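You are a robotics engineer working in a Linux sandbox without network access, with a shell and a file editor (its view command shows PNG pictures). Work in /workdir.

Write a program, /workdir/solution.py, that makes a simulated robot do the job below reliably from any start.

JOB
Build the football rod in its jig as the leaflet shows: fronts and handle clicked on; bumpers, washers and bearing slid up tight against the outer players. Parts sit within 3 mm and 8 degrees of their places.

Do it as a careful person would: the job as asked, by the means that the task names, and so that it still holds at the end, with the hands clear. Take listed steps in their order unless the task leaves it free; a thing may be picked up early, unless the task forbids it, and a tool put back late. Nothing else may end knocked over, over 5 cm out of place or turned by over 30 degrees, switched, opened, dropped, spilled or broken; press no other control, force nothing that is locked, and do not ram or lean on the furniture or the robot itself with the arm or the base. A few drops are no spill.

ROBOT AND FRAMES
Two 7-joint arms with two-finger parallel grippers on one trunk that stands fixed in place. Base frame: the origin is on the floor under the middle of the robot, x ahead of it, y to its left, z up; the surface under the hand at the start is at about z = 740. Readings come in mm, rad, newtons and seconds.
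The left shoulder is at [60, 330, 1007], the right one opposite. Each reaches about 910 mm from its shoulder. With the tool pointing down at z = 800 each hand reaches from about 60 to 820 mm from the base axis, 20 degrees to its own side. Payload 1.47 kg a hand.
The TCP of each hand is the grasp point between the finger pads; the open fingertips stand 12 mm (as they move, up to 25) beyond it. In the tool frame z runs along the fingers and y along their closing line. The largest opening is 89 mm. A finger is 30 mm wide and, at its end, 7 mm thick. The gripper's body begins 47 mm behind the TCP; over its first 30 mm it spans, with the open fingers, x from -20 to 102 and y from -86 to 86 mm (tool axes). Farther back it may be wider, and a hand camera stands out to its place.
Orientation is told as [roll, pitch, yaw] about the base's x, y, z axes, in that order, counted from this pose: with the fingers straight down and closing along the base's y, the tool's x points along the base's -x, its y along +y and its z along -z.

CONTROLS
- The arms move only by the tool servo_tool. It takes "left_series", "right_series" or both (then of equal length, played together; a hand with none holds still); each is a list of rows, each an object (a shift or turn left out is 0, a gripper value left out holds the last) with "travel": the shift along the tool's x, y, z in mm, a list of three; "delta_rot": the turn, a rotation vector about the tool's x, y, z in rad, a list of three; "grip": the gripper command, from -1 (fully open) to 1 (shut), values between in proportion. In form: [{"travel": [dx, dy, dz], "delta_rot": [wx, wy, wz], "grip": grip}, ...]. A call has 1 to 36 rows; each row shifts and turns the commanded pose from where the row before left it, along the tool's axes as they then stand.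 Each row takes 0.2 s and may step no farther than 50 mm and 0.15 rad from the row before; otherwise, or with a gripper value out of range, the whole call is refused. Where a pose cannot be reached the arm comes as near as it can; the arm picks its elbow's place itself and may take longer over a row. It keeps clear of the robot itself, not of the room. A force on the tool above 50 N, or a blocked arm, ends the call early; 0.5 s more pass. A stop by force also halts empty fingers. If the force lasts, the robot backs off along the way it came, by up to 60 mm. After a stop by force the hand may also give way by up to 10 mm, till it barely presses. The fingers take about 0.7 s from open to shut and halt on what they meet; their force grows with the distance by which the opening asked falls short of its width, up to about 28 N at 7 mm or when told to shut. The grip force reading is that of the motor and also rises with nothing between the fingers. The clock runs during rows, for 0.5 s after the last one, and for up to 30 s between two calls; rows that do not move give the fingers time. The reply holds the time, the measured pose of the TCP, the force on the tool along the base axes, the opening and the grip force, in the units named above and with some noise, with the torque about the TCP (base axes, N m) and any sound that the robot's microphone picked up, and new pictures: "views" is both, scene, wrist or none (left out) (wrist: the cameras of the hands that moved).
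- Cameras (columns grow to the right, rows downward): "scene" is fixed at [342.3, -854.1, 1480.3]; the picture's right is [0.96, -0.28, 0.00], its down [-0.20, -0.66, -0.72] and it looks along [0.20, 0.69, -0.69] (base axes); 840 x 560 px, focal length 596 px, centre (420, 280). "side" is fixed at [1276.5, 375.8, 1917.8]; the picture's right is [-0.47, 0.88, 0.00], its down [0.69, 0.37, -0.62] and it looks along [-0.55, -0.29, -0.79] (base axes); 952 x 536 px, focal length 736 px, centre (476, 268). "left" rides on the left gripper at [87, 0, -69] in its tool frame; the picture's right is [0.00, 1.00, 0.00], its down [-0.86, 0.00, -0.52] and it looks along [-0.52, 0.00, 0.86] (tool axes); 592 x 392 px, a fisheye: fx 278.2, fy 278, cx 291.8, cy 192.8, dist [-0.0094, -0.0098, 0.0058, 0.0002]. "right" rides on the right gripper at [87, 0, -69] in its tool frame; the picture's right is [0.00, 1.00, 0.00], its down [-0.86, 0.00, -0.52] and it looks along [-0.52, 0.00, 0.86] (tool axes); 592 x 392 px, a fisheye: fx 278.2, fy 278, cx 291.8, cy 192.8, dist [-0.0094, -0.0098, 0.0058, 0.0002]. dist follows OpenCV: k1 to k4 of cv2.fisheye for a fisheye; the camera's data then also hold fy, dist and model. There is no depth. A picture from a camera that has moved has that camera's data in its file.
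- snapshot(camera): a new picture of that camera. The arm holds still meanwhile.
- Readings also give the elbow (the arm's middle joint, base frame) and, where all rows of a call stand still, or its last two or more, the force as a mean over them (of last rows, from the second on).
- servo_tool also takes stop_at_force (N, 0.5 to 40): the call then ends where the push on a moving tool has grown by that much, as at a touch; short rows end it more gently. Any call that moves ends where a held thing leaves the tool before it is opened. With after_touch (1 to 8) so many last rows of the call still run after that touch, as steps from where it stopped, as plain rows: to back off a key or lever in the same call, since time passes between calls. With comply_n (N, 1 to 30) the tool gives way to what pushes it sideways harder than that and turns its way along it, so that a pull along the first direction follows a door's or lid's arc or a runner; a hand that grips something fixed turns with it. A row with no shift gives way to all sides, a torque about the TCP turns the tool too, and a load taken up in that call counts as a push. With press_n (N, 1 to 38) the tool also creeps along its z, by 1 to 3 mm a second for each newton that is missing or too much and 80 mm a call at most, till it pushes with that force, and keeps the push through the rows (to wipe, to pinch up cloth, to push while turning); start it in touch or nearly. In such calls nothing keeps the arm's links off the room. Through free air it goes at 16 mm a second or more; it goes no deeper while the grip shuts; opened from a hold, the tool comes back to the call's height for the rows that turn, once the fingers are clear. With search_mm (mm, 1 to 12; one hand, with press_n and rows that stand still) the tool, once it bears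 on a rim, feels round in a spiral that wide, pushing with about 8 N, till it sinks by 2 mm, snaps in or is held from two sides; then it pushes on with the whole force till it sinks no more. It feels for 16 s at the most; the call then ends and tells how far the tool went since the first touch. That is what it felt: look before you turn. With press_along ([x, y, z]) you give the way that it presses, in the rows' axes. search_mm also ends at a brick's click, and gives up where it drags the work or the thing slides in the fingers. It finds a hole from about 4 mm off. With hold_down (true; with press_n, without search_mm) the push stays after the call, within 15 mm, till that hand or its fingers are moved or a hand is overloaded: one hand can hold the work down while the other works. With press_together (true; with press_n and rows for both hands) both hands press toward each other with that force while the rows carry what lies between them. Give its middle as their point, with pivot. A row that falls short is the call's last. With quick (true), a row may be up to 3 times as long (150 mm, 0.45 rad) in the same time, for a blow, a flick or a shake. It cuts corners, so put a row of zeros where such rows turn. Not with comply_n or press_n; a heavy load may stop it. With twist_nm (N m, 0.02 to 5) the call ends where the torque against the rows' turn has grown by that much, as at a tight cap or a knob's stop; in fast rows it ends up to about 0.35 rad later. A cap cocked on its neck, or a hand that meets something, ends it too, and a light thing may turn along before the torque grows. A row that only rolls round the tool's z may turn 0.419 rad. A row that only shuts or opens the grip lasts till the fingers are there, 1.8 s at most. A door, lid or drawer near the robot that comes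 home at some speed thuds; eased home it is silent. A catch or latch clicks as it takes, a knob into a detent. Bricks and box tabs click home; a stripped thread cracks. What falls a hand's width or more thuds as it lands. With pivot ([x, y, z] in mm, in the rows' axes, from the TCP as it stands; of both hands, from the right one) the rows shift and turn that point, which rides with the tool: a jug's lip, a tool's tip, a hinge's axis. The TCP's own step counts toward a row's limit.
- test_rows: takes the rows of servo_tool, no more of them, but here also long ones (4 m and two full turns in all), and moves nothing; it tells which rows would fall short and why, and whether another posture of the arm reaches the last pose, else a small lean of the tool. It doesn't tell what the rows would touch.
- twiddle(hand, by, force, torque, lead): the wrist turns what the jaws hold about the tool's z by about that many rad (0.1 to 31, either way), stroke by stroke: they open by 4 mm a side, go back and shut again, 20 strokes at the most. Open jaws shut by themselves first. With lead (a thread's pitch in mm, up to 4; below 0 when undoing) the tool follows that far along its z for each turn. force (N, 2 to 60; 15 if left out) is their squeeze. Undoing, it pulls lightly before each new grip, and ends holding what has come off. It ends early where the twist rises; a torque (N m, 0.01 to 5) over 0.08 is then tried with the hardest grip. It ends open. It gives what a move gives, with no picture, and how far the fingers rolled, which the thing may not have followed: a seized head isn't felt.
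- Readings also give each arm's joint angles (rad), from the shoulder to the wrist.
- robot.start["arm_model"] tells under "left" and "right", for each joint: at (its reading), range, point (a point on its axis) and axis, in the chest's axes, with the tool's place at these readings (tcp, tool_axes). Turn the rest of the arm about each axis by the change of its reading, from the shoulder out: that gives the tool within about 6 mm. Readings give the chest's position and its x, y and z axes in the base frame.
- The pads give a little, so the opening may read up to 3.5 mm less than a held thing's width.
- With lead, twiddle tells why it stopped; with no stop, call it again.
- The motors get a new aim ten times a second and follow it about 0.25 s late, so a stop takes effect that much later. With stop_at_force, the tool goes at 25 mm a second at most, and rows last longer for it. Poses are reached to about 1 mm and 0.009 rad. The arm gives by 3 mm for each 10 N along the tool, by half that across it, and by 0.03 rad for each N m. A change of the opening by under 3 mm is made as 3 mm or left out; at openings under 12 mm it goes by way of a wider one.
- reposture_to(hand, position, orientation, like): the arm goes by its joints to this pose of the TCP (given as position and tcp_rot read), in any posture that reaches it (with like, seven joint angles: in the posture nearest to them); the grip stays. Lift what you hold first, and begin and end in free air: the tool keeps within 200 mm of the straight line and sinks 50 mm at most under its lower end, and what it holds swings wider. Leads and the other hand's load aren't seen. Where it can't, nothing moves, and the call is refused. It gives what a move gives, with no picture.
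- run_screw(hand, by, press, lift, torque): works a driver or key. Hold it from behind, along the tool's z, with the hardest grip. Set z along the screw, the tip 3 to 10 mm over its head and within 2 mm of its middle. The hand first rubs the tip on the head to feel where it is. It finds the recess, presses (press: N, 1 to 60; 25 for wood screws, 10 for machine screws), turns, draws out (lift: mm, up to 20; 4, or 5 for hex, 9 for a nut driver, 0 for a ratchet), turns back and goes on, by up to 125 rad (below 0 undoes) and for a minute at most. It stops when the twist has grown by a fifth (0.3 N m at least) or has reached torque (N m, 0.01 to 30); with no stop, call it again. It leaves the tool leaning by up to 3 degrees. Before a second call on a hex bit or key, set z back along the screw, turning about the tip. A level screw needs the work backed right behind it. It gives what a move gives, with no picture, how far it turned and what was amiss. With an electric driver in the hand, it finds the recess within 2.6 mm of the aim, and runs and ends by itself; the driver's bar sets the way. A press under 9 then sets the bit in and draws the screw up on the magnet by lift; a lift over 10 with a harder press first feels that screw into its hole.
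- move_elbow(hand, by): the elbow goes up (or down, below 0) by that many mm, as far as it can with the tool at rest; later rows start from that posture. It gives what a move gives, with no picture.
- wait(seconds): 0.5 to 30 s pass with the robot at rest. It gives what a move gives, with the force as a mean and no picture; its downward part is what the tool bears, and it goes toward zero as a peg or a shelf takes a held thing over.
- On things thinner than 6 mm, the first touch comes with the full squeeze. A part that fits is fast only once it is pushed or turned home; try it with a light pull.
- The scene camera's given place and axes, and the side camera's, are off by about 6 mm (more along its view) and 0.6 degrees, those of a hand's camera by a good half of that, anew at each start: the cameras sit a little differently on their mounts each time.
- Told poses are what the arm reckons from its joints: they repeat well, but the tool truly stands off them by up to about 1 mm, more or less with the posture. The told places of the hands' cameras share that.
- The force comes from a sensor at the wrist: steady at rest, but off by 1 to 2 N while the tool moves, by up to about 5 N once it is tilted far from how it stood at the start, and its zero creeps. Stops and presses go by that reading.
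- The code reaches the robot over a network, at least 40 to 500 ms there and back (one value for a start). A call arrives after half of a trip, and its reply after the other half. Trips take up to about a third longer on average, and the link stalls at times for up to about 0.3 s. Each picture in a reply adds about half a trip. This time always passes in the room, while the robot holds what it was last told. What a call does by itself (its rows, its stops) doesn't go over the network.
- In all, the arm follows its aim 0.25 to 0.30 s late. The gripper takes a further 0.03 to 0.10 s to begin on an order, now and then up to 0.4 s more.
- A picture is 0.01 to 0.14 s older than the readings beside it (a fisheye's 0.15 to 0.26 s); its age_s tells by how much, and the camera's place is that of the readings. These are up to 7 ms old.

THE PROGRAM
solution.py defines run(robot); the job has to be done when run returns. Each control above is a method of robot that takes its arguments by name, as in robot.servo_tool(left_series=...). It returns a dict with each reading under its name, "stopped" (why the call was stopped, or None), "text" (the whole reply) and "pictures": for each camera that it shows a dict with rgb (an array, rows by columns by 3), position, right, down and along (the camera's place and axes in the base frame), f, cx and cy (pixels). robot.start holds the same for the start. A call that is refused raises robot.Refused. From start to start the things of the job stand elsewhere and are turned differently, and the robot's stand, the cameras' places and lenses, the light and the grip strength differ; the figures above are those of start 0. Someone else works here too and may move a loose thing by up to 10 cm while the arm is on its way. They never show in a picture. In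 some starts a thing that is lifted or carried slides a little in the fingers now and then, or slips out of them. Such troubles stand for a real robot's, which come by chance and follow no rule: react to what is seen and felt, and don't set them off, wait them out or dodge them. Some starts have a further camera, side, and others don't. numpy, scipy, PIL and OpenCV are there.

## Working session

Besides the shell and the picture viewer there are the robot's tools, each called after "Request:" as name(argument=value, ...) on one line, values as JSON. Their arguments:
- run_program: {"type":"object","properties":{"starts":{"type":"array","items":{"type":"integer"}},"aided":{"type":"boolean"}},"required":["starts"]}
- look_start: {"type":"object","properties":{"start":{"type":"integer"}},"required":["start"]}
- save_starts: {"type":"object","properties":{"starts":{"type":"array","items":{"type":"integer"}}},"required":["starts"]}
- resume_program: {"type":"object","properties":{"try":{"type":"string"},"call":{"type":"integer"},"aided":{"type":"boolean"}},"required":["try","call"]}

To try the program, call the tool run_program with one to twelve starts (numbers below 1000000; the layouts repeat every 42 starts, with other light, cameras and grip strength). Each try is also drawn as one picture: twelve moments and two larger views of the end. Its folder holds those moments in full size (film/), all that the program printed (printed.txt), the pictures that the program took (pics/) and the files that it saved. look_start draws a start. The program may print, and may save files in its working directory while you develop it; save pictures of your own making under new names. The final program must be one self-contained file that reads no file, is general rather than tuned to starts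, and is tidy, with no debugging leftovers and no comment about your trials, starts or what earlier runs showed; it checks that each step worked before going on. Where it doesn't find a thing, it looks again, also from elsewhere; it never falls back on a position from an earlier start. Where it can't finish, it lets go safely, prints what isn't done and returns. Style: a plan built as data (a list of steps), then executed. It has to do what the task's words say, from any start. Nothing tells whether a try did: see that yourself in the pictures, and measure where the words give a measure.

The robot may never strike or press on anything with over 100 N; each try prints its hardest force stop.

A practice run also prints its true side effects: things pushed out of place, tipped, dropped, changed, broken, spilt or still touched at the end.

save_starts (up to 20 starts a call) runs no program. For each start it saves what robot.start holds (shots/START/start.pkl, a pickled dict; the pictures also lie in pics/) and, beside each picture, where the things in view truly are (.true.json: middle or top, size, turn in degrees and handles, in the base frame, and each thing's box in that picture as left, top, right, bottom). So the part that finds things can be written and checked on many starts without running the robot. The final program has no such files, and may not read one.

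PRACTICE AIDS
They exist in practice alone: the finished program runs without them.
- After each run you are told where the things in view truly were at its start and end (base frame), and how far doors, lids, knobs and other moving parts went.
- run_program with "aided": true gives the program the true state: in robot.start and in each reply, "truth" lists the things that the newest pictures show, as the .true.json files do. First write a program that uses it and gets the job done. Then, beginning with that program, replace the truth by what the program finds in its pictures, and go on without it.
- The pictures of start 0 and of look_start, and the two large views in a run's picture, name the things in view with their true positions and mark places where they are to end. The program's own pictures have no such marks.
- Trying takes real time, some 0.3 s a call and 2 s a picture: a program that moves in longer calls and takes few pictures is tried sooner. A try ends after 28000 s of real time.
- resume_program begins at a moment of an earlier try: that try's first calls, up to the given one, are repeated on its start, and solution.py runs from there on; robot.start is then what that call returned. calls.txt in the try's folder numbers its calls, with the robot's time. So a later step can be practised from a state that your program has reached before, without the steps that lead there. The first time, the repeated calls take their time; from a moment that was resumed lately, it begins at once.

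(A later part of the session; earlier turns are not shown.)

```bash
cd /workdir && cat src/50_grasps.py
```

```text
# ---------------------------------------------------------------- taking hold

HOVER = 45.0
UPSIDE_DOWN = pose(HALF * Z, np.pi * X)
Grasp = namedtuple("Grasp", "cost tool width")
Plan = namedtuple("Plan", "cost hand thing stance grasp opening")


def pad_pose(tip, yaw, lean, width):
    """The tool pose that puts the middle of the fingertips at tip when they are that far apart."""
    return backed(tool_pose(tip, yaw, lean), tip_length(width))


def top_grasps(kind):
    """Holds across a half from its top, each where enough of the pads bears on its widest piece."""
    flanks = [(34.0, corners(np.r_[-7:6, 22:31], [0], np.arange(3, 12.0))), (26.0, corners(range(-27, -10), [0], range(4, 11))),
              (23.6, corners(range(45, 52), [0], range(2, 6) if kind is FRONT else range(9, 13))),
              (22.0, corners(range(-58, -48), [0], range(3, 12)))]
    for at, yaw, lean, high in product(range(-64, 56, 2), (np.pi, 0), (0, -0.25, 0.25, -0.5, 0.5, -1.1, 1.1), (2, 5)):
        tip = (at, 0, high + 15 * abs(np.sin(lean)))
        for width, flank in flanks:
            x, _, z = apply(inverse(tool_pose(tip, yaw, lean * Y)), flank).T
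            if np.any((np.abs(x) < 18) & (z < 2)):
                touch = flank[(np.abs(x) < 14.5) & (z < 0)]
                if len(touch) >= 25:
                    cost = 0.02 * abs(touch[:, 0].mean() - 2) + 15 / len(touch) + 2 * abs(lean) + 0.4 * (yaw == 0) + 0.2 * (high - 2)
                    yield Grasp(cost, pad_pose(tip, yaw, lean * Y, width), width)
                break


@lru_cache(None)
def player_grasps(kind):
    """Upside down, a half has the shape of the other kind."""
    return [*top_grasps(kind), *(grasp._replace(tool=UPSIDE_DOWN @ grasp.tool) for grasp in top_grasps(FRONT if kind is BACK else BACK))]


@lru_cache(None)
def ring_grasps(kind):
    """Holds across a round part with the camera toward its leading end (+y), the wrist leaning back from that end."""
    width, grasps = 2.0 * kind.radius, []
    best_deep = {BUMPER: 7, WASHER: 5, BEARING: 8, HANDLE: 9}[kind]
    best_ahead = {BUMPER: 6, WASHER: 3, BEARING: 0, HANDLE: 0}[kind]
    aheads = (0, -12, 12, -26, 26) if kind is HANDLE else (best_ahead, -6, -9, -12, 10)
    holds = list(product((0, -0.2, 0.2, 0.35, 0.5, 0.7, 0.9, 1.1, 1.3), (best_deep, 4, 2.5), aheads))
    if kind is WASHER:
        holds.append((1.3, 0.3, 11))
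    for lean, deep, ahead in holds:
        tool = tool_pose((0, 0, 0), -np.pi / 2, lean * X) @ pose((-ahead, 0, deep - tip_length(width)))
        grasps.append(Grasp(abs(lean) + 0.15 * (best_deep - deep) + 0.04 * abs(ahead - best_ahead), tool, width))
    return grasps


def same_poses(thing):
    """The poses that a part can be said to have once it is gripped, each with the cost of a hold from its top."""
    if thing.kind in (BACK, FRONT):
        flat = levelled(thing.kind, thing.pose)
        return [(0, thing.pose)] + [(0.5, flat)] * int(0.08 < angle_between(flat, thing.pose) < 0.5)
    options = []
    for end in (1,) if thing.kind is HANDLE else (1, -1):
        axis = end * thing.pose[:3, 1]
        level = abs(axis[2]) < 0.8
        T = thing.pose.copy()
        T[:3, 0] = unit(np.cross(axis, Z if level else X))
        T[:3, 1], T[:3, 2] = axis, np.cross(T[:3, 0], axis)
        rolls = (0, -0.15, 0.15, -0.3, 0.3, -0.5, 0.5) if level else np.arange(24) * np.pi / 12
        options += [(1.5 * abs(roll) * level, T @ pose(turn=roll * Y)) for roll in rolls]
    return options


def open_gap(T, width, room):
    """How much room the fingers have at T, on their way there and while they shut, at the best of two openings."""
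    shut = clearance(T @ gripper_boxes(round(width)), room, 6)
    if shut < 0.5:
        return shut, width
    return max((min(shut, *(clearance(backed(T, by) @ gripper_boxes(round(opening)), room, 6) for by in (0, 20, HOVER))), opening)
               for opening in (width + 6, width + 14))


def plan_grasp(bench, thing, goal, hands):
    """The best hold that one of the hands can take on the thing where it lies and keep at the goal, or None.

    Holds like those tried before count as worse."""
    grasps = player_grasps(thing.kind) if thing in bench.players else ring_grasps(thing.kind)
    room, poses, best = bench.room(thing), same_poses(thing), None
    options = [(cost + grasp.cost, hand, stance, grasp) for grasp in grasps if goal[2, :3] @ grasp.tool[:3, 2] < -0.2
               for cost, stance in poses if stance[2, :3] @ grasp.tool[:3, 2] < -0.4 for hand in hands]
    for cost, hand, stance, grasp in sorted(options, key=lambda option: option[0]):
        if best and cost >= best.cost:
            break
        pick = stance @ grasp.tool
        if hand.reaches(pick) and hand.reaches(backed(pick, HOVER), SPAN + 6) and hand.reaches(goal @ grasp.tool):
            gap, opening = open_gap(pick, grasp.width, room)
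            if gap >= 0.5:
                gap = min(gap, clearance(goal @ grasp.tool @ gripper_boxes(round(grasp.width + 6)), room, 6))
            cost += 0.25 * max(2 - gap, 0) + 0.2 * (opening < grasp.width + 10) + 0.0005 * hand.stretch(pick)
            cost += 0.4 * sum(other is hand and distance(T, pick) < 8 and angle_between(T, pick) < 0.15 for other, T in bench.tried)
            if gap >= 0.5 and (not best or cost < best.cost):
                best = Plan(cost, hand, thing, stance, grasp, opening)
    return best


def free_spots(bench, thing, attitudes):
    """Poses in the given attitudes on the bare table in front of the jig, where both hands reach."""
    others, (x, y) = bench.boxes(thing), bench.jig.pose[:2, 3]
    places = [(x - back, y / 2 + aside, TABLE) for aside, back in product((0, 60, -60, 130, -130, 220, -220), (180, 240))]
    free = [place for place in places if clearance(pose(place) @ round_boxes(10, -60, 60)[:1], others, 80) > 50]
    return [grounded(thing.kind, flat_pose(*place, yaw) @ T) for place in free[:2] for T in attitudes
            for yaw in (np.pi / 2, -np.pi / 2, 0, np.pi)]


def take(bench, plan):
    """Grips a thing as planned, after a last look at it from just above."""
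    hand, thing, grasp, before = plan.hand, plan.thing, plan.grasp, plan.thing.pose
    bench.tried.append((hand, plan.stance @ grasp.tool))
    travel(bench, hand, backed(plan.stance @ grasp.tool, HOVER), plan.opening)
    if not bench.refit(thing, hand.look()):
        search(bench, thing, before[:3, 3])
    if distance(before, thing.pose) > 5 or angle_between(before, thing.pose) > 0.12:
        raise Trouble(f"the {thing.kind.name} is not where it was")
    stance = thing.pose @ inverse(before) @ plan.stance
    pick, thin = stance @ grasp.tool, np.ptp(box_corners(stance @ thing.kind.boxes)[:, 2]) < 6
    hand.settle(backed(pick, 24), 0.7)
    hand.move(backed(hand.aim, -24 - 5 * thin), step=8, stop_at_force=3 if thin else 5)
    if (pick[:3, 3] - hand.tool[:3, 3]) @ pick[:3, 2] > 2:
        hand.move(backed(hand.aim, HOVER))
        look_round(bench, pick[:3, 3])
        raise Trouble(f"the fingers met something beside the {thing.kind.name}")
    width = hand.grip(grasp.width - 3 if thing.kind is BUMPER else 0)
    if not grasp.width - 5 < width < grasp.width + 2.5:
        let_go(hand)
        search(bench, thing, pick[:3, 3])
        raise Trouble(f"the fingers shut on {width:.0f} mm, not on the {thing.kind.name}")
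    hand.load, hand.held = thing, inverse(hand.tool) @ stance
    hand.held[1, 3] = 0


def let_go(hand, rise=HOVER):
    hand.load = None
    hand.grip(min(max(hand.width, 16) + 9, OPEN))
    hand.move(backed(hand.aim, rise), step=20)


def lose_check(bench, hand, stopped):
    """Raises if the load has left the fingers, after looking for where it went."""
    thing = hand.load
    if "left the tool" in (stopped or "") or hand.width < 10:
        hand.load = None
        search(bench, thing, thing.pose[:3, 3])
        raise Trouble(f"the {thing.kind.name} slipped out of the fingers")


def way_out(bench, hand):
    """Tool poses that bring the load from under whatever is over it, to where it can be lifted."""
    room, body = bench.room(hand.load), hand.boxes(hand.width)
    start = shifted(hand.aim, 4 * Z)

    def clear(T, offsets, margin):
        return all(clearance(shifted(T, offset) @ body, room, margin + 1) > margin for offset in offsets)

    upward = np.outer((14, 24, 34, 50), Z)
    if clear(start, upward, -1):
        return []
    for length, angle in product(range(20, 200, 15), np.arange(16) * np.pi / 8):
        end = shifted(start, length * heading(angle))
        if hand.reaches(end) and clear(end, upward, 8) and clear(start, np.outer(range(10, length, 10), heading(angle)), 1):
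            return [start, end]
    return []


def carry(bench, hand, goal):
    """Carries the load, low over the things, till it is at the goal pose."""
    path = way_out(bench, hand)
    path += low_route(bench, hand, path[-1] if path else hand.aim, goal @ inverse(hand.held))
    stopped = hand.move(*path, step=18)
    lose_check(bench, hand, stopped)
    if stopped or distance(hand.tool, path[-1]) > 8:
        raise Trouble(f"the {hand.load.kind.name} could not be carried on ({stopped or 'out of reach'})")


def look_at_load(bench, hand):
    """Takes a picture and finds in it how the load sits in the fingers, where it may have slid or turned."""
    view, thing, tool = hand.look(), hand.load, hand.tool
    expected, pads = tool @ hand.held, backed(tool, -18)
    best = bench.fit(thing, [view], expected, (1.5, 0.3, 0.25, 0.003, 0.008, 0.01), (8, 5, 3, 2), pads)
    slides = [(0, 0, 0)] if best.agreement > 0.7 else product((-7, 0, 7), (-6, 0, 6), (-0.3, 0, 0.3))
    fits = [bench.fit(thing, [view], pads @ pose((x, 0, z), turn * Y) @ inverse(pads) @ expected,
                      (4, 0.3, 4, 0.01, 0.12, 0.02), (12, 8, 5, 3, 2), pads) for x, z, turn in slides]
    slid = max(fits, key=lambda fit: fit.agreement)
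    if slid.agreement > best.agreement + 0.08:
        best = slid
    lose_check(bench, hand, "left the tool" if best.agreement < 0.3 and hand.grip_force < 1.5 else None)
    if best.agreement < 0.4:
        raise Trouble(f"it is not clear how the {thing.kind.name} is held")
    thing.pose, hand.held = best.pose, inverse(tool) @ best.pose
    return view


def lower(hand, goal, above, beyond, force):
    """Lowers the load from that far above the goal till it is that far beyond or meets that force."""
    hand.settle(shifted(goal @ inverse(hand.held), above * Z), 0.7)
    return hand.move(shifted(hand.aim, -(above + beyond) * Z), step=2.5, stop_at_force=force)


def wriggle(hand, radius):
    """Takes the load once round a small circle while pressing it down lightly."""
    start = hand.tool
    circle = [shifted(start, radius * heading(angle)) for angle in np.arange(10) * np.pi / 4]
    hand.aim = start
    return hand.move(start, start, *circle, start, press_n=4, press_along=(-start[2, :3]).tolist())


def set_down(bench, hand, goal):
    carry(bench, hand, shifted(goal, 14 * Z))
    lose_check(bench, hand, lower(hand, goal, 8, 6, 3))
    let_go(hand)


def fetch(bench, things, goal, hands):
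    """Takes the handiest of the things in a hold that suits the goal, and returns the hand.

    Where there is no such hold, a thing is first brought to a better place."""
    for _ in range(4):
        if all(thing.pose is None for thing in things):
            search(bench, things[0], goal[:3, 3])
        known = [thing for thing in things if thing.pose is not None]
        known = [thing for thing in known if clearance(thing.pose @ thing.kind.boxes, goal @ thing.kind.boxes) < 5] or known
        plans = [plan for plan in (plan_grasp(bench, thing, goal, hands) for thing in known) if plan]
        if plans:
            plan = min(plans, key=lambda plan: plan.cost)
            take(bench, plan)
            return plan.hand
        if not any(relay(bench, thing) for thing in known) and not any(rake(bench, thing) for thing in known):
            break
    raise Trouble(f"no {things[0].kind.name} can be taken hold of")


def resting_attitudes(thing):
    """How a part may be set down: level the right way up, else on end so that it tips that way, else level as it is."""
    if thing.kind in (BACK, FRONT):
        return [np.eye(4)] if thing.pose[2, 2] > 0 else [pose(turn=slope * Y) for slope in (-1.05, -1.2, 1.05)] + [UPSIDE_DOWN]
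    return [np.eye(4)] if abs(thing.pose[2, 1]) < 0.8 else [pose(turn=-np.pi / 2 * X)]


def relay(bench, thing):
    """Moves a thing to the free table in front of the jig. False if no hand can take it."""
    for spot in free_spots(bench, thing, resting_attitudes(thing)):
        plan = plan_grasp(bench, thing, spot, bench.rig.hands)
        if plan and (distance(spot, thing.pose) > 20 or angle_between(spot, thing.pose) > 0.3):
            take(bench, plan)
            set_down(bench, plan.hand, spot)
            search(bench, thing, spot[:3, 3])
            return True
    return False


def rake(bench, thing):
    """Pushes a thing that is out of reach or hemmed in over the table with shut fingers. False if there is no way."""
    room, body = bench.room(thing), thing.pose @ thing.kind.boxes
    middle = box_corners(body).mean(0) * (1, 1, 0) + (TABLE + 3) * Z
    hand = min(bench.rig.hands, key=lambda hand: np.linalg.norm(middle - hand.shoulder))
    home = np.arctan2(*(hand.shoulder - middle)[1::-1])
    for turn, lean in product(sorted(np.arange(-7, 9) * np.pi / 8, key=abs), (0, 0.3, 0.6)):
        way = heading(home + turn)
        if any(clearance(pose(d * way + Z) @ body, room, 1) < 0 for d in (10, 35, 60, 85)):
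            continue
        for behind in range(20, 90, 4):
            start = pad_pose(middle - behind * way + 4 * lean * Z, home + turn + hand.side * np.pi / 2, lean * np.cross(Z, heading(home)), 0)
            if clearance(start @ gripper_boxes(0), body, 7) >= 7:
                break
        end = shifted(start, 85 * way)
        if all(hand.reaches(T) and clearance(T @ gripper_boxes(0), room, 3) > 1 for T in (backed(start, HOVER), start, end)):
            travel(bench, hand, backed(start, HOVER), 0.1)
            if not hand.move(start, step=8, stop_at_force=4):
                hand.move(end, step=8, stop_at_force=8)
            hand.move(shifted(hand.aim, HOVER * Z - 8 * way))
            search(bench, thing, middle + 70 * way)
            return True
    return False
```

```bash
cd /workdir && cat src/60_steps.py src/70_plan.py
```

```text
# ---------------------------------------------------------------- pushing

class Push:
    """Drives a hand along a straight line against resistance, though the arm bends aside under load."""

    def __init__(self, hand, way, line=None):
        self.hand, self.way, self.zero = hand, way, hand.force
        self.line = hand.tool if line is None else line
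        self.stopped = None

    @property
    def gone(self):
        return (self.hand.tool[:3, 3] - self.line[:3, 3]) @ self.way

    @property
    def force(self):
        return (self.zero - self.hand.force) @ self.way

    def step(self, by, **options):
        hand = self.hand
        aside = 0.6 * (self.line[:3, 3] - hand.tool[:3, 3]) + 0.2 * (hand.force - self.zero)
        aim = pose(turn=0.6 * turn_of(self.line @ inverse(hand.tool))) @ hand.aim
        aim[:3, 3] = hand.aim[:3, 3] + aside + (by - aside @ self.way) * self.way
        self.stopped = hand.move(aim, step=max(2.0, abs(by) / 7), **options)

    def advance(self, length, most):
        """Goes on till it has gone that far, pushes with that force, or something snaps in or slips."""
        by, self.hand.rig.snapped = 3.0, False
        for _ in range(60):
            before, left = self.gone, length - self.gone
            if left < 0.5 or self.force > most or self.hand.rig.snapped or "left the tool" in (self.stopped or ""):
                return
            by = min(by, left + 0.5, 1 + (most - self.force) / 4 if by <= 3 else by)
            self.step(by, **({"stop_at_force": 6} if by > 4 else {}))
            by = float(np.clip(2.5 * (self.gone - before), 3, 45))

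    def ease_off(self):
        for _ in range(8):
            if self.force > 1.5:
                self.step(-min(0.4 * self.force + 0.5, 8))


# ---------------------------------------------------------------- the players

NUDGES = [(0, 0), (0, 0), (1.2, 0), (-1.2, 0), (0, 1.2), (0, -1.2), (2.2, 0), (-2.2, 0)]


def lay_half(bench, kind, goal, above, seated):
    """Lays a half on the goal from that far above it; it is to go down to within seated. Returns the hand and the half."""
    hand = fetch(bench, bench.loose(kind), goal, bench.rig.hands)
    thing = hand.load
    for _ in range(2):
        carry(bench, hand, shifted(goal, 17 * Z))
        seen = bench.drift(look_at_load(bench, hand)) @ goal
        lose_check(bench, hand, lower(hand, seen, above, 3, 10))
        for radius in (1.2, 2.2, 3.2):
            if thing.pose[2, 3] - seen[2, 3] > seated:
                lose_check(bench, hand, wriggle(hand, radius))
        if thing.pose[2, 3] - seen[2, 3] <= seated:
            let_go(hand, 35)
            check_half(bench, hand, thing, goal)
            return hand, thing
    raise Trouble(f"the {kind.name} does not go down into its place")


def check_half(bench, hand, thing, goal):
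    view = hand.look()
    goal_here = bench.drift(view) @ goal
    fit = bench.fit(thing, [view], goal_here, (2, 2, 1.5, 0.03, 0.03, 0.03))
    ends = [(-55, 0, 7), (55, 0, 7), (GROOVE, TORSO, 7)]
    off = np.abs(apply(fit.pose, ends) - apply(goal_here, ends)).max(0)
    if fit.agreement < 0.5 or np.any(off > (2.2, 2.2, 4)):
        search(bench, thing, goal[:3, 3])
        raise Trouble(f"the {thing.kind.name} does not lie in its place")
    thing.pose = goal


def seat_back(bench, nest):
    _, back = lay_half(bench, BACK, bench.jig.pose @ pose((0, nest, BED)), 12, 3.5)
    back.loose = False


def click_front(bench, nest):
    goal = bench.jig.pose @ pose((0, nest, BED + HALF))
    hand, front = lay_half(bench, FRONT, goal, 8, 2.4)
    yaw, lean = yaw_and_lean(hand.tool)
    tops = [pad_pose(apply(goal, (10, 0, HALF + 1)), yaw, share * lean, 0) for share in (0, 0.5, 1)]
    top = next((T for T in tops if hand.reaches(T)), tops[-1])
    hand.move(shifted(top, 20 * Z), width=0)
    hand.settle(shifted(top, 7 * Z), 0.8)
    push = Push(hand, -Z)
    push.step(11, stop_at_force=4)
    push.advance(14, 45)
    clicked = bench.rig.snapped
    push.ease_off()
    hand.move(shifted(hand.aim, 35 * Z), width=50)
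    check_half(bench, hand, front, goal)
    if not clicked:
        raise Trouble("the front did not click")
    front.loose = False


# ---------------------------------------------------------------- the rod

def rod_holds(bench, goal):
    """For both hands, tool poses in the rod's frame, each with a hole in front of its camera."""
    rod, room = bench.rod, bench.room(bench.rod)
    for lean in (0.3, 0.4, 0.2, 0.5, 0.1, 0, 0.6):
        holds = {hand: tool_pose((0, hole + 60 * hand.side, 0), hand.side * np.pi / 2, -lean * Y) @ pose((0, 0, -15))
                 for hand, hole in zip(bench.rig.hands, HOLES[1:])}
        if all(hand.reaches(T @ hold) and clearance(T @ hold @ gripper_boxes(28), room, 3) > 0.5
               for hand, hold in holds.items() for T in (rod.pose, goal)):
            return holds
    raise Trouble("the hands cannot take hold of the rod")


def sight_rod(bench, hand, T, sigma):
    """Looks at the rod, expected at T, before a hand. Returns the view, the middle of its hole and that hole's roll."""
    view, y = hand.look(), HOLES[1 if hand.side > 0 else 2]
    frame = hand.tool
    frame[:3, 3] = apply(T, (0, y, 0))
    fit = bench.fit(bench.rod, [view], T, sigma, (12, 8, 5, 3, 2) if sigma[1] > 1 else (6, 3, 2), frame)
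    score, shift, roll = find_hole(view, fit.pose, y)
    if fit.agreement < 0.35 or score < 0.38:
        raise Trouble("a hole of the rod is not where it should be")
    return view, apply(fit.pose, (0, y + shift, 0)), roll


def take_rod(bench, goal):
    rig, rod = bench.rig, bench.rod
    holds = rod_holds(bench, goal)
    for hand, hold in holds.items():
        go(bench, hand, backed(rod.pose @ hold, 40), 36)
    try:
        left, right = (sight_rod(bench, hand, rod.pose, (0, 4, 0.5, 0, 0.002, 0.01))[1] for hand in rig.hands)
    except Trouble:
        find_rack_and_rod(bench)
        raise
    along = unit(left - right)
    across = unit(np.cross(along, Z))
    rod.pose = pose((left + right) / 2 - along * np.mean(HOLES[1:]))
    rod.pose[:3, :3] = np.c_[across, along, np.cross(across, along)]
    rig.settle({hand: backed(rod.pose @ hold, 24) for hand, hold in holds.items()}, 0.8)
    if rig.move({hand: [backed(hand.aim, -24)] for hand in holds}, 8, stop_at_force=5):
        rig.move({hand: [backed(hand.aim, HOVER)] for hand in holds})
        raise Trouble("the fingers met something beside the rod")
    rig.grip(rig.hands, 0)
    for hand in rig.hands:
        hand.load, hand.held = rod, inverse(hand.tool) @ rod.pose
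    move_rod(bench, [])


def move_rod(bench, poses, step=18, **options):
    """Moves the rod through the poses with both hands, and raises if one of them has lost it."""
    rig = bench.rig
    stopped = rig.move({hand: [T @ inverse(hand.held) for T in poses] for hand in rig.hands}, step, **options)
    if "left the tool" in (stopped or "") or any(not 11 < hand.width < 19 for hand in rig.hands):
        raise Trouble("the rod is not in both hands")
    return stopped


def lay_rod(bench):
    rig, rod, goal = bench.rig, bench.rod, bench.jig.pose @ ROD_IN_JIG
    take_rod(bench, goal)
    move_rod(bench, [at_height(rod.pose, goal[2, 3] + 30), shifted(goal, 30 * Z)])
    for nudge in NUDGES:
        move_rod(bench, [shifted(goal, 16 * Z)])
        sights = [sight_rod(bench, hand, hand.tool @ hand.held, (0, 0.3, 1.5, 0, 0.005, 0.005)) for hand in rig.hands]
        roll = np.mean([sight[2] for sight in sights])
        misses = np.array([apply(bench.drift(view) @ goal, (0, y, 0)) - hole for (view, hole, _), y in zip(sights, HOLES[1:])])
        misses[:, 1] = misses[:, 1].mean()
        for hand, miss in zip(rig.hands, misses):
            hand.held = inverse(shifted(hand.tool, miss)) @ goal @ pose(turn=roll * (abs(roll) > 0.06) * Y)
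        targets = {hand: goal @ pose((*nudge, 0)) @ inverse(hand.held) for hand in rig.hands}
        rig.settle({hand: shifted(T, 13 * Z) for hand, T in targets.items()}, 0.5)
        rig.move({hand: [shifted(hand.aim, -15 * Z)] for hand in rig.hands}, 2.5, stop_at_force=5)
        move_rod(bench, [])
        if all(hand.tool[2, 3] - T[2, 3] < 3 for hand, T in targets.items()):
            break
    else:
        raise Trouble("the rod does not go down over the pins")
    for hand in rig.hands:
        hand.load = None
    rig.grip(rig.hands, 30)
    rig.move({hand: [backed(hand.aim, 40)] for hand in rig.hands}, 20)
    rod.pose, rod.loose = goal, False
    for hand, y in zip(rig.hands, HOLES[1:]):
        view, hole, _ = sight_rod(bench, hand, goal, (0, 1, 2, 0, 0.005, 0.005))
        if np.any(np.abs(apply(bench.drift(view) @ goal, (0, y, 0)) - hole) > (3, 3, 5)):
            raise Trouble("the rod does not lie over the pins")


# ---------------------------------------------------------------- the fittings

PROBES = [(0, 0), (0, 0), (0, 1.8), (0, -1.8), (1.8, 0), (-1.8, 0), (0, 3.4), (0, -3.4)]


def on_rod(rod, side, out):
    """The pose of a fitting that far out along one end of the rod, its leading end toward the players."""
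    return rod @ pose((0, side * out, 0), (0, 0, np.pi * (side > 0)))


def out_of(rod, side, T):
    return side * apply(inverse(rod), T[:3, 3])[1]


def seat_of(kind, side):
    """How far out from the rod's middle a fitting belongs."""
    if kind is HANDLE:
        return ROD_END - 6.5
    stack = (BUMPER, WASHER, BEARING)
    inner = sum(2 * other.half_length for other in stack[:stack.index(kind)])
    return side * HOLES[0 if side > 0 else 2] + TORSO + inner + kind.half_length


def start_on_rod(bench, hand):
    """Gets the load over the rod's end. Returns the push that does it and how far out that began."""
    thing, side, rod = hand.load, hand.side, bench.rod
    entry = ROD_END + thing.kind.half_length
    for x, z in PROBES:
        carry(bench, hand, on_rod(rod.pose, side, entry + 22))
        view = look_at_load(bench, hand)
        fit = bench.fit(rod, [view], rod.pose, (2, 2, 0.5, 0, 0, 0.003), (10, 6, 3, 2), on_rod(rod.pose, side, ROD_END))
        seen = fit.pose if fit.agreement > 0.45 else rod.pose
        start = on_rod(seen, side, entry + 4) @ pose((x, 0, z)) @ inverse(hand.held)
        hand.settle(start)
        push = Push(hand, -side * rod.pose[:3, 1], start)
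        push.step(13, stop_at_force=4)
        lose_check(bench, hand, push.stopped)
        if push.gone > 8:
            return push, entry + 4
        hand.move(shifted(hand.aim, -(push.gone + 8) * push.way), step=8)
    raise Trouble(f"the {thing.kind.name} does not go over the rod's end")


def slide_home(push, kind, length):
    """Slides a fitting that far and then up tight, or till it snaps in."""
    push.advance(length - 4, 40)
    if not push.hand.rig.snapped and push.gone > length - 6:
        push.advance(length + 4, 45 if kind is HANDLE else push.force + 5)


def thread(bench, kind, side):
    """Puts a fitting on one end of the rod and slides it as far as the hand can go. Returns it and whether it snapped."""
    hand, rod = bench.hand(side), bench.rod
    fetch(bench, bench.loose(kind), on_rod(rod.pose, side, ROD_END + kind.half_length + 22), [hand])
    thing = hand.load
    push, out = start_on_rod(bench, hand)
    length, room = out - seat_of(kind, side), bench.room(thing, rod)
    opened, palm = gripper_boxes(round(hand.width + 9)), gripper_boxes(round(hand.width))[6:]
    free = next((d - 5 for d in np.arange(14, length, 2) if clearance(shifted(push.line, d * push.way) @ opened, room, 1) < 0
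                 or clearance(shifted(push.line, d * push.way) @ palm, bench.boxes(among=[rod]), 3) < 2), None)
    if free is None:
        slide_home(push, kind, length)
    else:
        push.advance(free, 40)
    snapped = bench.rig.snapped
    push.ease_off()
    thing.pose = on_rod(rod.pose, side, out - push.gone)
    let_go(hand)
    return thing, snapped


def shove(bench, thing, side):
    """Pushes a fitting along the rod to its place from behind, with the fingers astride the rod. True if it snapped."""
    hand, rod, kind = bench.hand(side), bench.rod, thing.kind
    out, width = out_of(rod.pose, side, thing.pose), 12.5 if kind is HANDLE else 21
    start = on_rod(rod.pose, side, out + kind.half_length + 19) @ pad_pose((0, 0, -7), -np.pi / 2, (0, 0, 0), width)
    travel(bench, hand, backed(start, HOVER), width)
    hand.settle(backed(start, 20))
    if hand.move(backed(hand.aim, -20), step=6, stop_at_force=2.5):
        hand.move(backed(hand.aim, HOVER))
        raise Trouble("the fingers did not get astride the rod")
    push = Push(hand, -side * rod.pose[:3, 1], start)
    slide_home(push, kind, out + 4 - seat_of(kind, side))
    snapped = bench.rig.snapped
    push.ease_off()
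    thing.pose = on_rod(rod.pose, side, min(out, out + 4 - push.gone))
    hand.move(shifted(hand.aim, -3 * push.way), shifted(hand.aim, HOVER * Z - 3 * push.way), step=20)
    return snapped


def gap_of(bench, thing, side):
    """Looks from above at a fitting on the rod and returns how far it is from its place."""
    rod, kind = bench.rod, thing.kind
    view = look_at(bench, thing.pose[:3, 3], 150, hands=[bench.hand(side)])
    seen = bench.drift(view) @ rod.pose
    out, seat = out_of(rod.pose, side, thing.pose), seat_of(kind, side)
    for starts in ((out, out + 3), np.arange(seat, ROD_END + kind.half_length, 4)):
        fit = max((bench.fit(thing, [view], on_rod(seen, side, start), (1, 2, 0.5, 0.02, 0, 0.02), (6, 3, 2)) for start in starts),
                  key=lambda fit: fit.agreement * (fit.count > 20))
        if fit.agreement > 0.6:
            thing.pose = on_rod(rod.pose, side, out_of(seen, side, fit.pose))
            return out_of(seen, side, fit.pose) - seat
    thing.loose = True
    search(bench, thing, thing.pose[:3, 3])
    raise Trouble(f"the {kind.name} is not on the rod")


def threaded(bench, kind, side):
    """The fitting of that kind that is on that end of the rod, or None."""
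    return next((thing for thing in bench.fittings
                 if thing.kind is kind and not thing.loose and out_of(bench.rod.pose, side, thing.pose) > 0), None)


def fit_ring(bench, kind, side):
    thing = threaded(bench, kind, side) or thread(bench, kind, side)[0]
    thing.loose = False
    for _ in range(3):
        if gap_of(bench, thing, side) < 1.5:
            return
        shove(bench, thing, side)
    raise Trouble(f"the {kind.name} does not go up tight")


def click_handle(bench):
    handle, snapped = threaded(bench, HANDLE, -1), False
    if not handle:
        handle, snapped = thread(bench, HANDLE, -1)
        handle.loose = False
    gap_of(bench, handle, -1)
    if not snapped and not shove(bench, handle, -1):
        raise Trouble("the handle did not click")


# ---------------------------------------------------------------- the plan

LEFT, RIGHT = 1, -1
ATTEMPTS = 10
Step = namedtuple("Step", "name action arguments")
PLAN = [
    Step("find the jig", find_jig, ()),
    Step("learn the left camera", calibrate, (LEFT,)),
    Step("learn the right camera", calibrate, (RIGHT,)),
    Step("find the rack and the rod", find_rack_and_rod, ()),
    Step("find the backs", find_players, (BACK, RIGHT)),
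    Step("find the fronts", find_players, (FRONT, LEFT)),
    Step("lay the left back in its nest", seat_back, (NESTS[0],)),
    Step("lay the middle back in its nest", seat_back, (NESTS[1],)),
    Step("lay the right back in its nest", seat_back, (NESTS[2],)),
    Step("lay the rod over the pins", lay_rod, ()),
    Step("click the right front on", click_front, (NESTS[2],)),
    Step("click the middle front on", click_front, (NESTS[1],)),
    Step("click the left front on", click_front, (NESTS[0],)),
    Step("slide the left bumper on", fit_ring, (BUMPER, LEFT)),
    Step("slide the right bumper on", fit_ring, (BUMPER, RIGHT)),
    Step("slide the left washer on", fit_ring, (WASHER, LEFT)),
    Step("slide the right washer on", fit_ring, (WASHER, RIGHT)),
    Step("slide the bearing on", fit_ring, (BEARING, RIGHT)),
    Step("click the handle on", click_handle, ()),
    Step("see that the right side is still tight", fit_ring, (BEARING, RIGHT)),
    Step("see that the left side is still tight", fit_ring, (WASHER, LEFT)),
]


def empty_hands(bench):
    """Sets what a hand holds down on the free table, or else lowers it where it is till it touches, and lets go."""
    rig = bench.rig
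    holding = [hand for hand in rig.hands if hand.load]
    if len(holding) == 1:
        hand = holding[0]
        for spot in free_spots(bench, hand.load, resting_attitudes(hand.load)):
            T = spot @ inverse(hand.held)
            if hand.reaches(T) and clearance(T @ gripper_boxes(round(hand.width + 9)), bench.room(hand.load), 1) > -1:
                with suppress(Trouble):
                    set_down(bench, hand, spot)
                break
    holding = [hand for hand in rig.hands if hand.load]
    if holding:
        rig.move({hand: [shifted(hand.aim, -120 * Z)] for hand in holding}, 5, stop_at_force=4)
        rig.grip(holding, max(hand.width for hand in holding) + 12)
        rig.move({hand: [backed(hand.aim, HOVER)] for hand in holding}, 20)
    for hand in holding:
        hand.load = None


def perform(bench, step):
    """Does a step, trying again from what is then seen if it goes wrong. False if it stays undone."""
    for _ in range(ATTEMPTS):
        try:
            step.action(bench, *step.arguments)
            return True
        except Trouble as trouble:
            print(f"{step.name}: {trouble}")
            empty_hands(bench)
    return False


def run(robot):
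    bench = Bench(robot)
    undone = list(PLAN)
    while undone and perform(bench, undone[0]):
        undone.pop(0)
    for hand in bench.rig.hands:
        with suppress(Trouble):
            park(bench, hand)
    print("Not done: " + "; ".join(step.name for step in undone) if undone else "The football rod is built.")
```

```bash
cd /workdir && cat devlog.py mkdev.py lg.sh rv.py ed.py; ls runs | tail -20; nproc; free -g
```

```text
# ---- development logging
import sys as _sys, pickle as _pickle, traceback as _tb
_N=[0];_B=[None];_P=[0]
_print=print;_LOG=[]
def print(*a):
    s=' '.join(str(x) for x in a)
    with open('dev.log','a') as f: f.write(s+'\n')
    if not s.startswith((' ','STEP')): _print(f'#{_N[0]}',s[:900 if s.startswith('Trace') else 110])
class _Count:
    def __init__(s,r): s.r=r;s.start=r.start;s.Refused=r.Refused
    def __getattr__(s,k):
        f=getattr(s.r,k)
        def g(**a):
            _N[0]+=1;r=f(**a);_P[0]+=len(r.get('pictures') or {});return r
        return g
_send=Rig.send
def _logsend(self,series,**o):
    r=_send(self,series,**o);R=self.reading
    snd=[l.split(';')[0].replace('the force on the tool changed by as much as was asked','FORCE')[:110] for l in R['text'].split('\n') if l.split(':')[0] not in ('time_s','chest position','chest axes') and not l.startswith(('left','right','truth'))]
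    for h in series:
        y,l=yaw_and_lean(h.tool)
        print(f"    #{_N[0]} {R['time_s']:.0f}s {h.name[0]} n={len(series[h])} {'saf' if o else ''} p={R[h.name+'_position']} yaw={y:.2f} lean={l[:2].round(2)} w={h.width} g={h.grip_force} F={R[h.name+'_wrist_force']}",snd or '')
    return r
Rig.send=_logsend
_look=Hand.look
def _loglook(self):
    v=_look(self);_A.clear();print(f"  look #{_N[0]} {self.name} by {_sys._getframe(1).f_code.co_name}/{_sys._getframe(2).f_code.co_name} w={self.width}")
    _VIEWS.append((_N[0],self.name,self.width,self.tool,self.mount,self.balance,[(t.kind.name,t.pose) for t in _things()],self.held if self.load else None));return v
_VIEWS=[]
Hand.look=_loglook
def _things(): b=_B[0];return [*b.parts,b.jig,b.rack,b.rest,b.leaflet]
def _truth(thing,T):
    ts=[t for t in _B[0].rig.reading.get('truth',[]) if t['name'].endswith(thing.kind.name)]
    if not ts: return ''
    c=apply(T,(0,0,7 if thing.kind in (BACK,FRONT) else 0));t=min(ts,key=lambda t:np.linalg.norm(c-t['centre']))
    return f"truth {t['centre']} yaw {t['yaw']} tilt {t['tilt']} err {(c-t['centre']).round(1)}"
_fit=Bench.fit;_A=[]
def _logfit(self,thing,views,T,sigma,*a,**k):
    f=_fit(self,thing,views,T,sigma,*a,**k);who=_sys._getframe(1);who=who.f_back if who.f_code.co_name[0]=='<' else who
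    _A.append(f.agreement)
    many=who.f_code.co_name in('calibrate','examine','look_at_load')
    if not many: print(f"  fit {thing.kind.name} in {who.f_code.co_name} a={f.agreement:.2f}/{f.count} d={f.x[:3].round(1)} {np.degrees(f.x[3:]).round(1)} at {f.pose[:3,3].round(1)}",_truth(thing,f.pose))
    return f
Bench.fit=_logfit
def _wrap(name,show):
    f=globals()[name]
    def g(*a,**k):
        t=time.process_time();r=f(*a,**k);t=time.process_time()-t
        if r is not None or name!='plan_grasp': print(f"  {name}: {show(r,*a)}"+f" ({t:.0f}s)"*(t>1))
        return r
    globals()[name]=g
_wrap('lower',lambda r,h,g,*a:f"high {h.load.pose[2,3]-g[2,3]:.1f}")
_wrap('find_hole',lambda r,*a:np.round(r,2))
_wrap('gap_of',lambda r,*a:round(r,1))
_wrap('plan_grasp',lambda r,*a:r and f"{r.hand.name} {r.thing.kind.name} {r.thing.pose[:2,3].round()} cost {r.cost:.2f} tool {r.grasp.tool[:3,3].round()} {yaw_and_lean(r.grasp.tool)[1].round(2)} yaw {yaw_and_lean(r.grasp.tool)[0]:.1f} open {r.opening}")
for _n in ('relay','rake'): _wrap(_n,lambda r,*a:r)
def _show(t): return f"{t.kind.name} at {t.pose[:3,3].round(1)} x{t.pose[:3,0].round(2)} y{t.pose[:3,1].round(2)} {_truth(t,t.pose)}"
_wrap('examine',lambda r,b,t,*a:r and _show(t))
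_wrap('look_at_load',lambda r,b,h:f"best {max(_A):.2f} first {_A[0]:.2f} n={len(_A)} in tool {h.held[:3,3].round(1)} {_show(h.load)}")
_srun=Scan.run
def _logscan(self,*a):
    t=time.process_time();r=_srun(self,*a)
    if _sys._getframe(1).f_code.co_name!='examine': print(f"  scan in {_sys._getframe(1).f_code.co_name}",[(round(float(s),2),*T[:2,3].round().tolist()) for s,T in r[:5]],f"{time.process_time()-t:.1f}s")
    return r
Scan.run=_logscan
_STATES={}
def _state(b):
    return dict(things=[(None if t.pose is None else t.pose.tolist(),t.loose) for t in _things()],hands=[(h.mount.tolist(),h.balance.tolist(),h.aim.tolist(),float(h.yaw)) for h in b.rig.hands])
def _dump():
    _pickle.dump(dict(states=_STATES,views=_VIEWS),open('dev.pkl','wb'))
_perform=perform
def perform(bench,step):
    _B[0]=bench;i=next(i for i,s in enumerate(_PLAN) if s is step)
    print(f"STEP {i} {step.name} after call {_N[0]} t={bench.rig.reading['time_s']:.0f} cpu={time.process_time():.0f}");_STATES[i]=(_N[0],_state(bench));_dump()
    if i>=_STOP: return False
    r=_perform(bench,step)
    if step.action is calibrate:
        h=bench.hand(*step.arguments);print('  mount',h.mount[:3,3].round(2),turn_of(h.mount).round(4),'jig',bench.jig.pose[:3,3].round(2),round(yaw_of(bench.jig.pose),4))
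    return r
_PLAN=list(PLAN);_STOP=99;_RESUME=None
_Bench=Bench
def Bench(robot):
    if _RESUME:
        robot.start['arm_model']={'left':{'point':[[60,330,0]]},'right':{'point':[[60,-330,0]]}}
        robot.start['pictures']={k:{'rgb':np.full((8,8,3),99)} for k in('left','right')}
    b=_B[0]=_Bench(robot)
    if _RESUME:
        i,(_N[0],st)=_RESUME;del PLAN[:i]
        for t,(p,l) in zip(_things(),st['things']): t.pose,t.loose=None if p is None else np.array(p),l
        for h,(m,ba,a,y) in zip(b.rig.hands,st['hands']): h.mount,h.balance,h.aim,h.yaw=np.array(m),np.array(ba,np.float32),np.array(a),y
    return b
_run=run
def run(robot):
    np.set_printoptions(suppress=True)
    try: _run(_Count(robot))
    except Exception: print(_tb.format_exc())
    _dump()
"""mkdev.py [stop=N] [resume=run:step] [extra=file]: builds a logging solution.py"""
import sys,glob,pickle
s=''.join(open(f).read() for f in sorted(glob.glob('/workdir/src/[0-9]*.py')))+open('/workdir/devlog.py').read()
for a in sys.argv[1:]:
    k,v=a.split('=')
    if k=='stop': s+=f'_STOP={v}\n'
    if k=='extra': s+=open(v).read()
    if k=='resume':
        r,i=v.split(':');d=glob.glob(f'/workdir/runs/{r}_*')[0];st=pickle.load(open(glob.glob(d+'/**/dev.pkl',recursive=True)[0],'rb'))['states'][int(i)]
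        s+=f'_RESUME=({i},{st!r})\n';print('resume',d,'call',st[0])
open('/workdir/solution.py','w').write(s);compile(s,'s','exec')
#!/bin/bash
# lg.sh run[.start] fromRegex toRegex [q]: part of the log; q leaves the moves out
d=$(ls -d /workdir/runs/${1/./_start}* | head -1)
f=$(find $d -name dev.log)
if [ "$4" = q ]; then sed -n "/$2/,/$3/p" $f | grep -v -e "^    #[^[]*\[[^[]*\[[^[]*\[[^[]*$" -e "^  look #" -e "in drift" | cut -c1-${W:-200}; else sed -n "/$2/,/$3/p" $f | sed -e 's/lean=\[ *-\?0\.0\?1\? *-\?0\.0\?1\? *\] //' | cut -c1-${W:-200}; fi
"""views of a run by call number"""
from dv2 import *
from sb import crop
class _R: pass
class Run:
    def __init__(s,r):
        s.d=glob.glob(f'/workdir/runs/{r}_*' if '.' not in r else '/workdir/runs/'+r.replace('.','_start'))[0];s.p=pickle.load(open(glob.glob(s.d+'/**/dev.pkl',recursive=True)[0],'rb'))
        fs=sorted((f for f in glob.glob(s.d+'/pics/*.png') if not f.split('/')[-1].startswith('000')),key=lambda f:int(f.split('/')[-1].split('_')[0]))
        s.v={v[0]:(f,v) for f,v in zip(fs[-len(s.p['views']):],s.p['views'])}
    def view(s,n):
        f,(n,name,w,tool,mount,bal,things,held)=s.v[n];v=View(load(f),bal,mount,tool@finger_boxes(w));v.tool=tool;v.held=held;v.file=f;return v
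    def bench(s,n):
        r=_R();r.start=pickle.load(open('/workdir/shots/0/start.pkl','rb'));b=Bench(r)
        for t,(k,p) in zip([*b.parts,b.jig,b.rack,b.rest,b.leaflet],s.v[n][1][6]): t.pose=p
        return b
    def show(s,ns,cols=3,sc=1,gain=1.3): tile([cv2.putText(img(s.view(n),sc,gain),str(n),(5,16),0,.6,(255,255,0),1) for n in ns],cols)
if __name__=='__main__':
    import sys;Run(sys.argv[1]).show([int(a) for a in sys.argv[4:]],int(sys.argv[2]),float(sys.argv[3]))
def sub(p,*pairs):
    import glob
    p=glob.glob(f'/workdir/src/{p}_*')[0] if p.isdigit() else p
    s=open(p).read()
    for a,b in zip(pairs[::2],pairs[1::2]):
        if isinstance(a,tuple):
            assert s.count(a[0])==1,(p,a,s.count(a[0]))
            i=s.index(a[0]);j=s.index(a[1],i+1) if a[1] else len(s);s=s[:i]+b+s[j:]
        else:
            assert s.count(a)==1,(p,a,s.count(a));s=s.replace(a,b)
    open(p,'w').write(s)
002_start1
003_start0
004_start0
005_start0
006_start0
007_start1
008_start0
009_start0
010_start0
011_start0
012_start0
013_start1
014_start1
015_start3
015_start4
015_start5
016_start3
016_start4
016_start5
016_start7
2
               total        used        free      shared  buff/cache   available
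Mem:               3           0           3           0           0           3
Swap:              0           0           0
```

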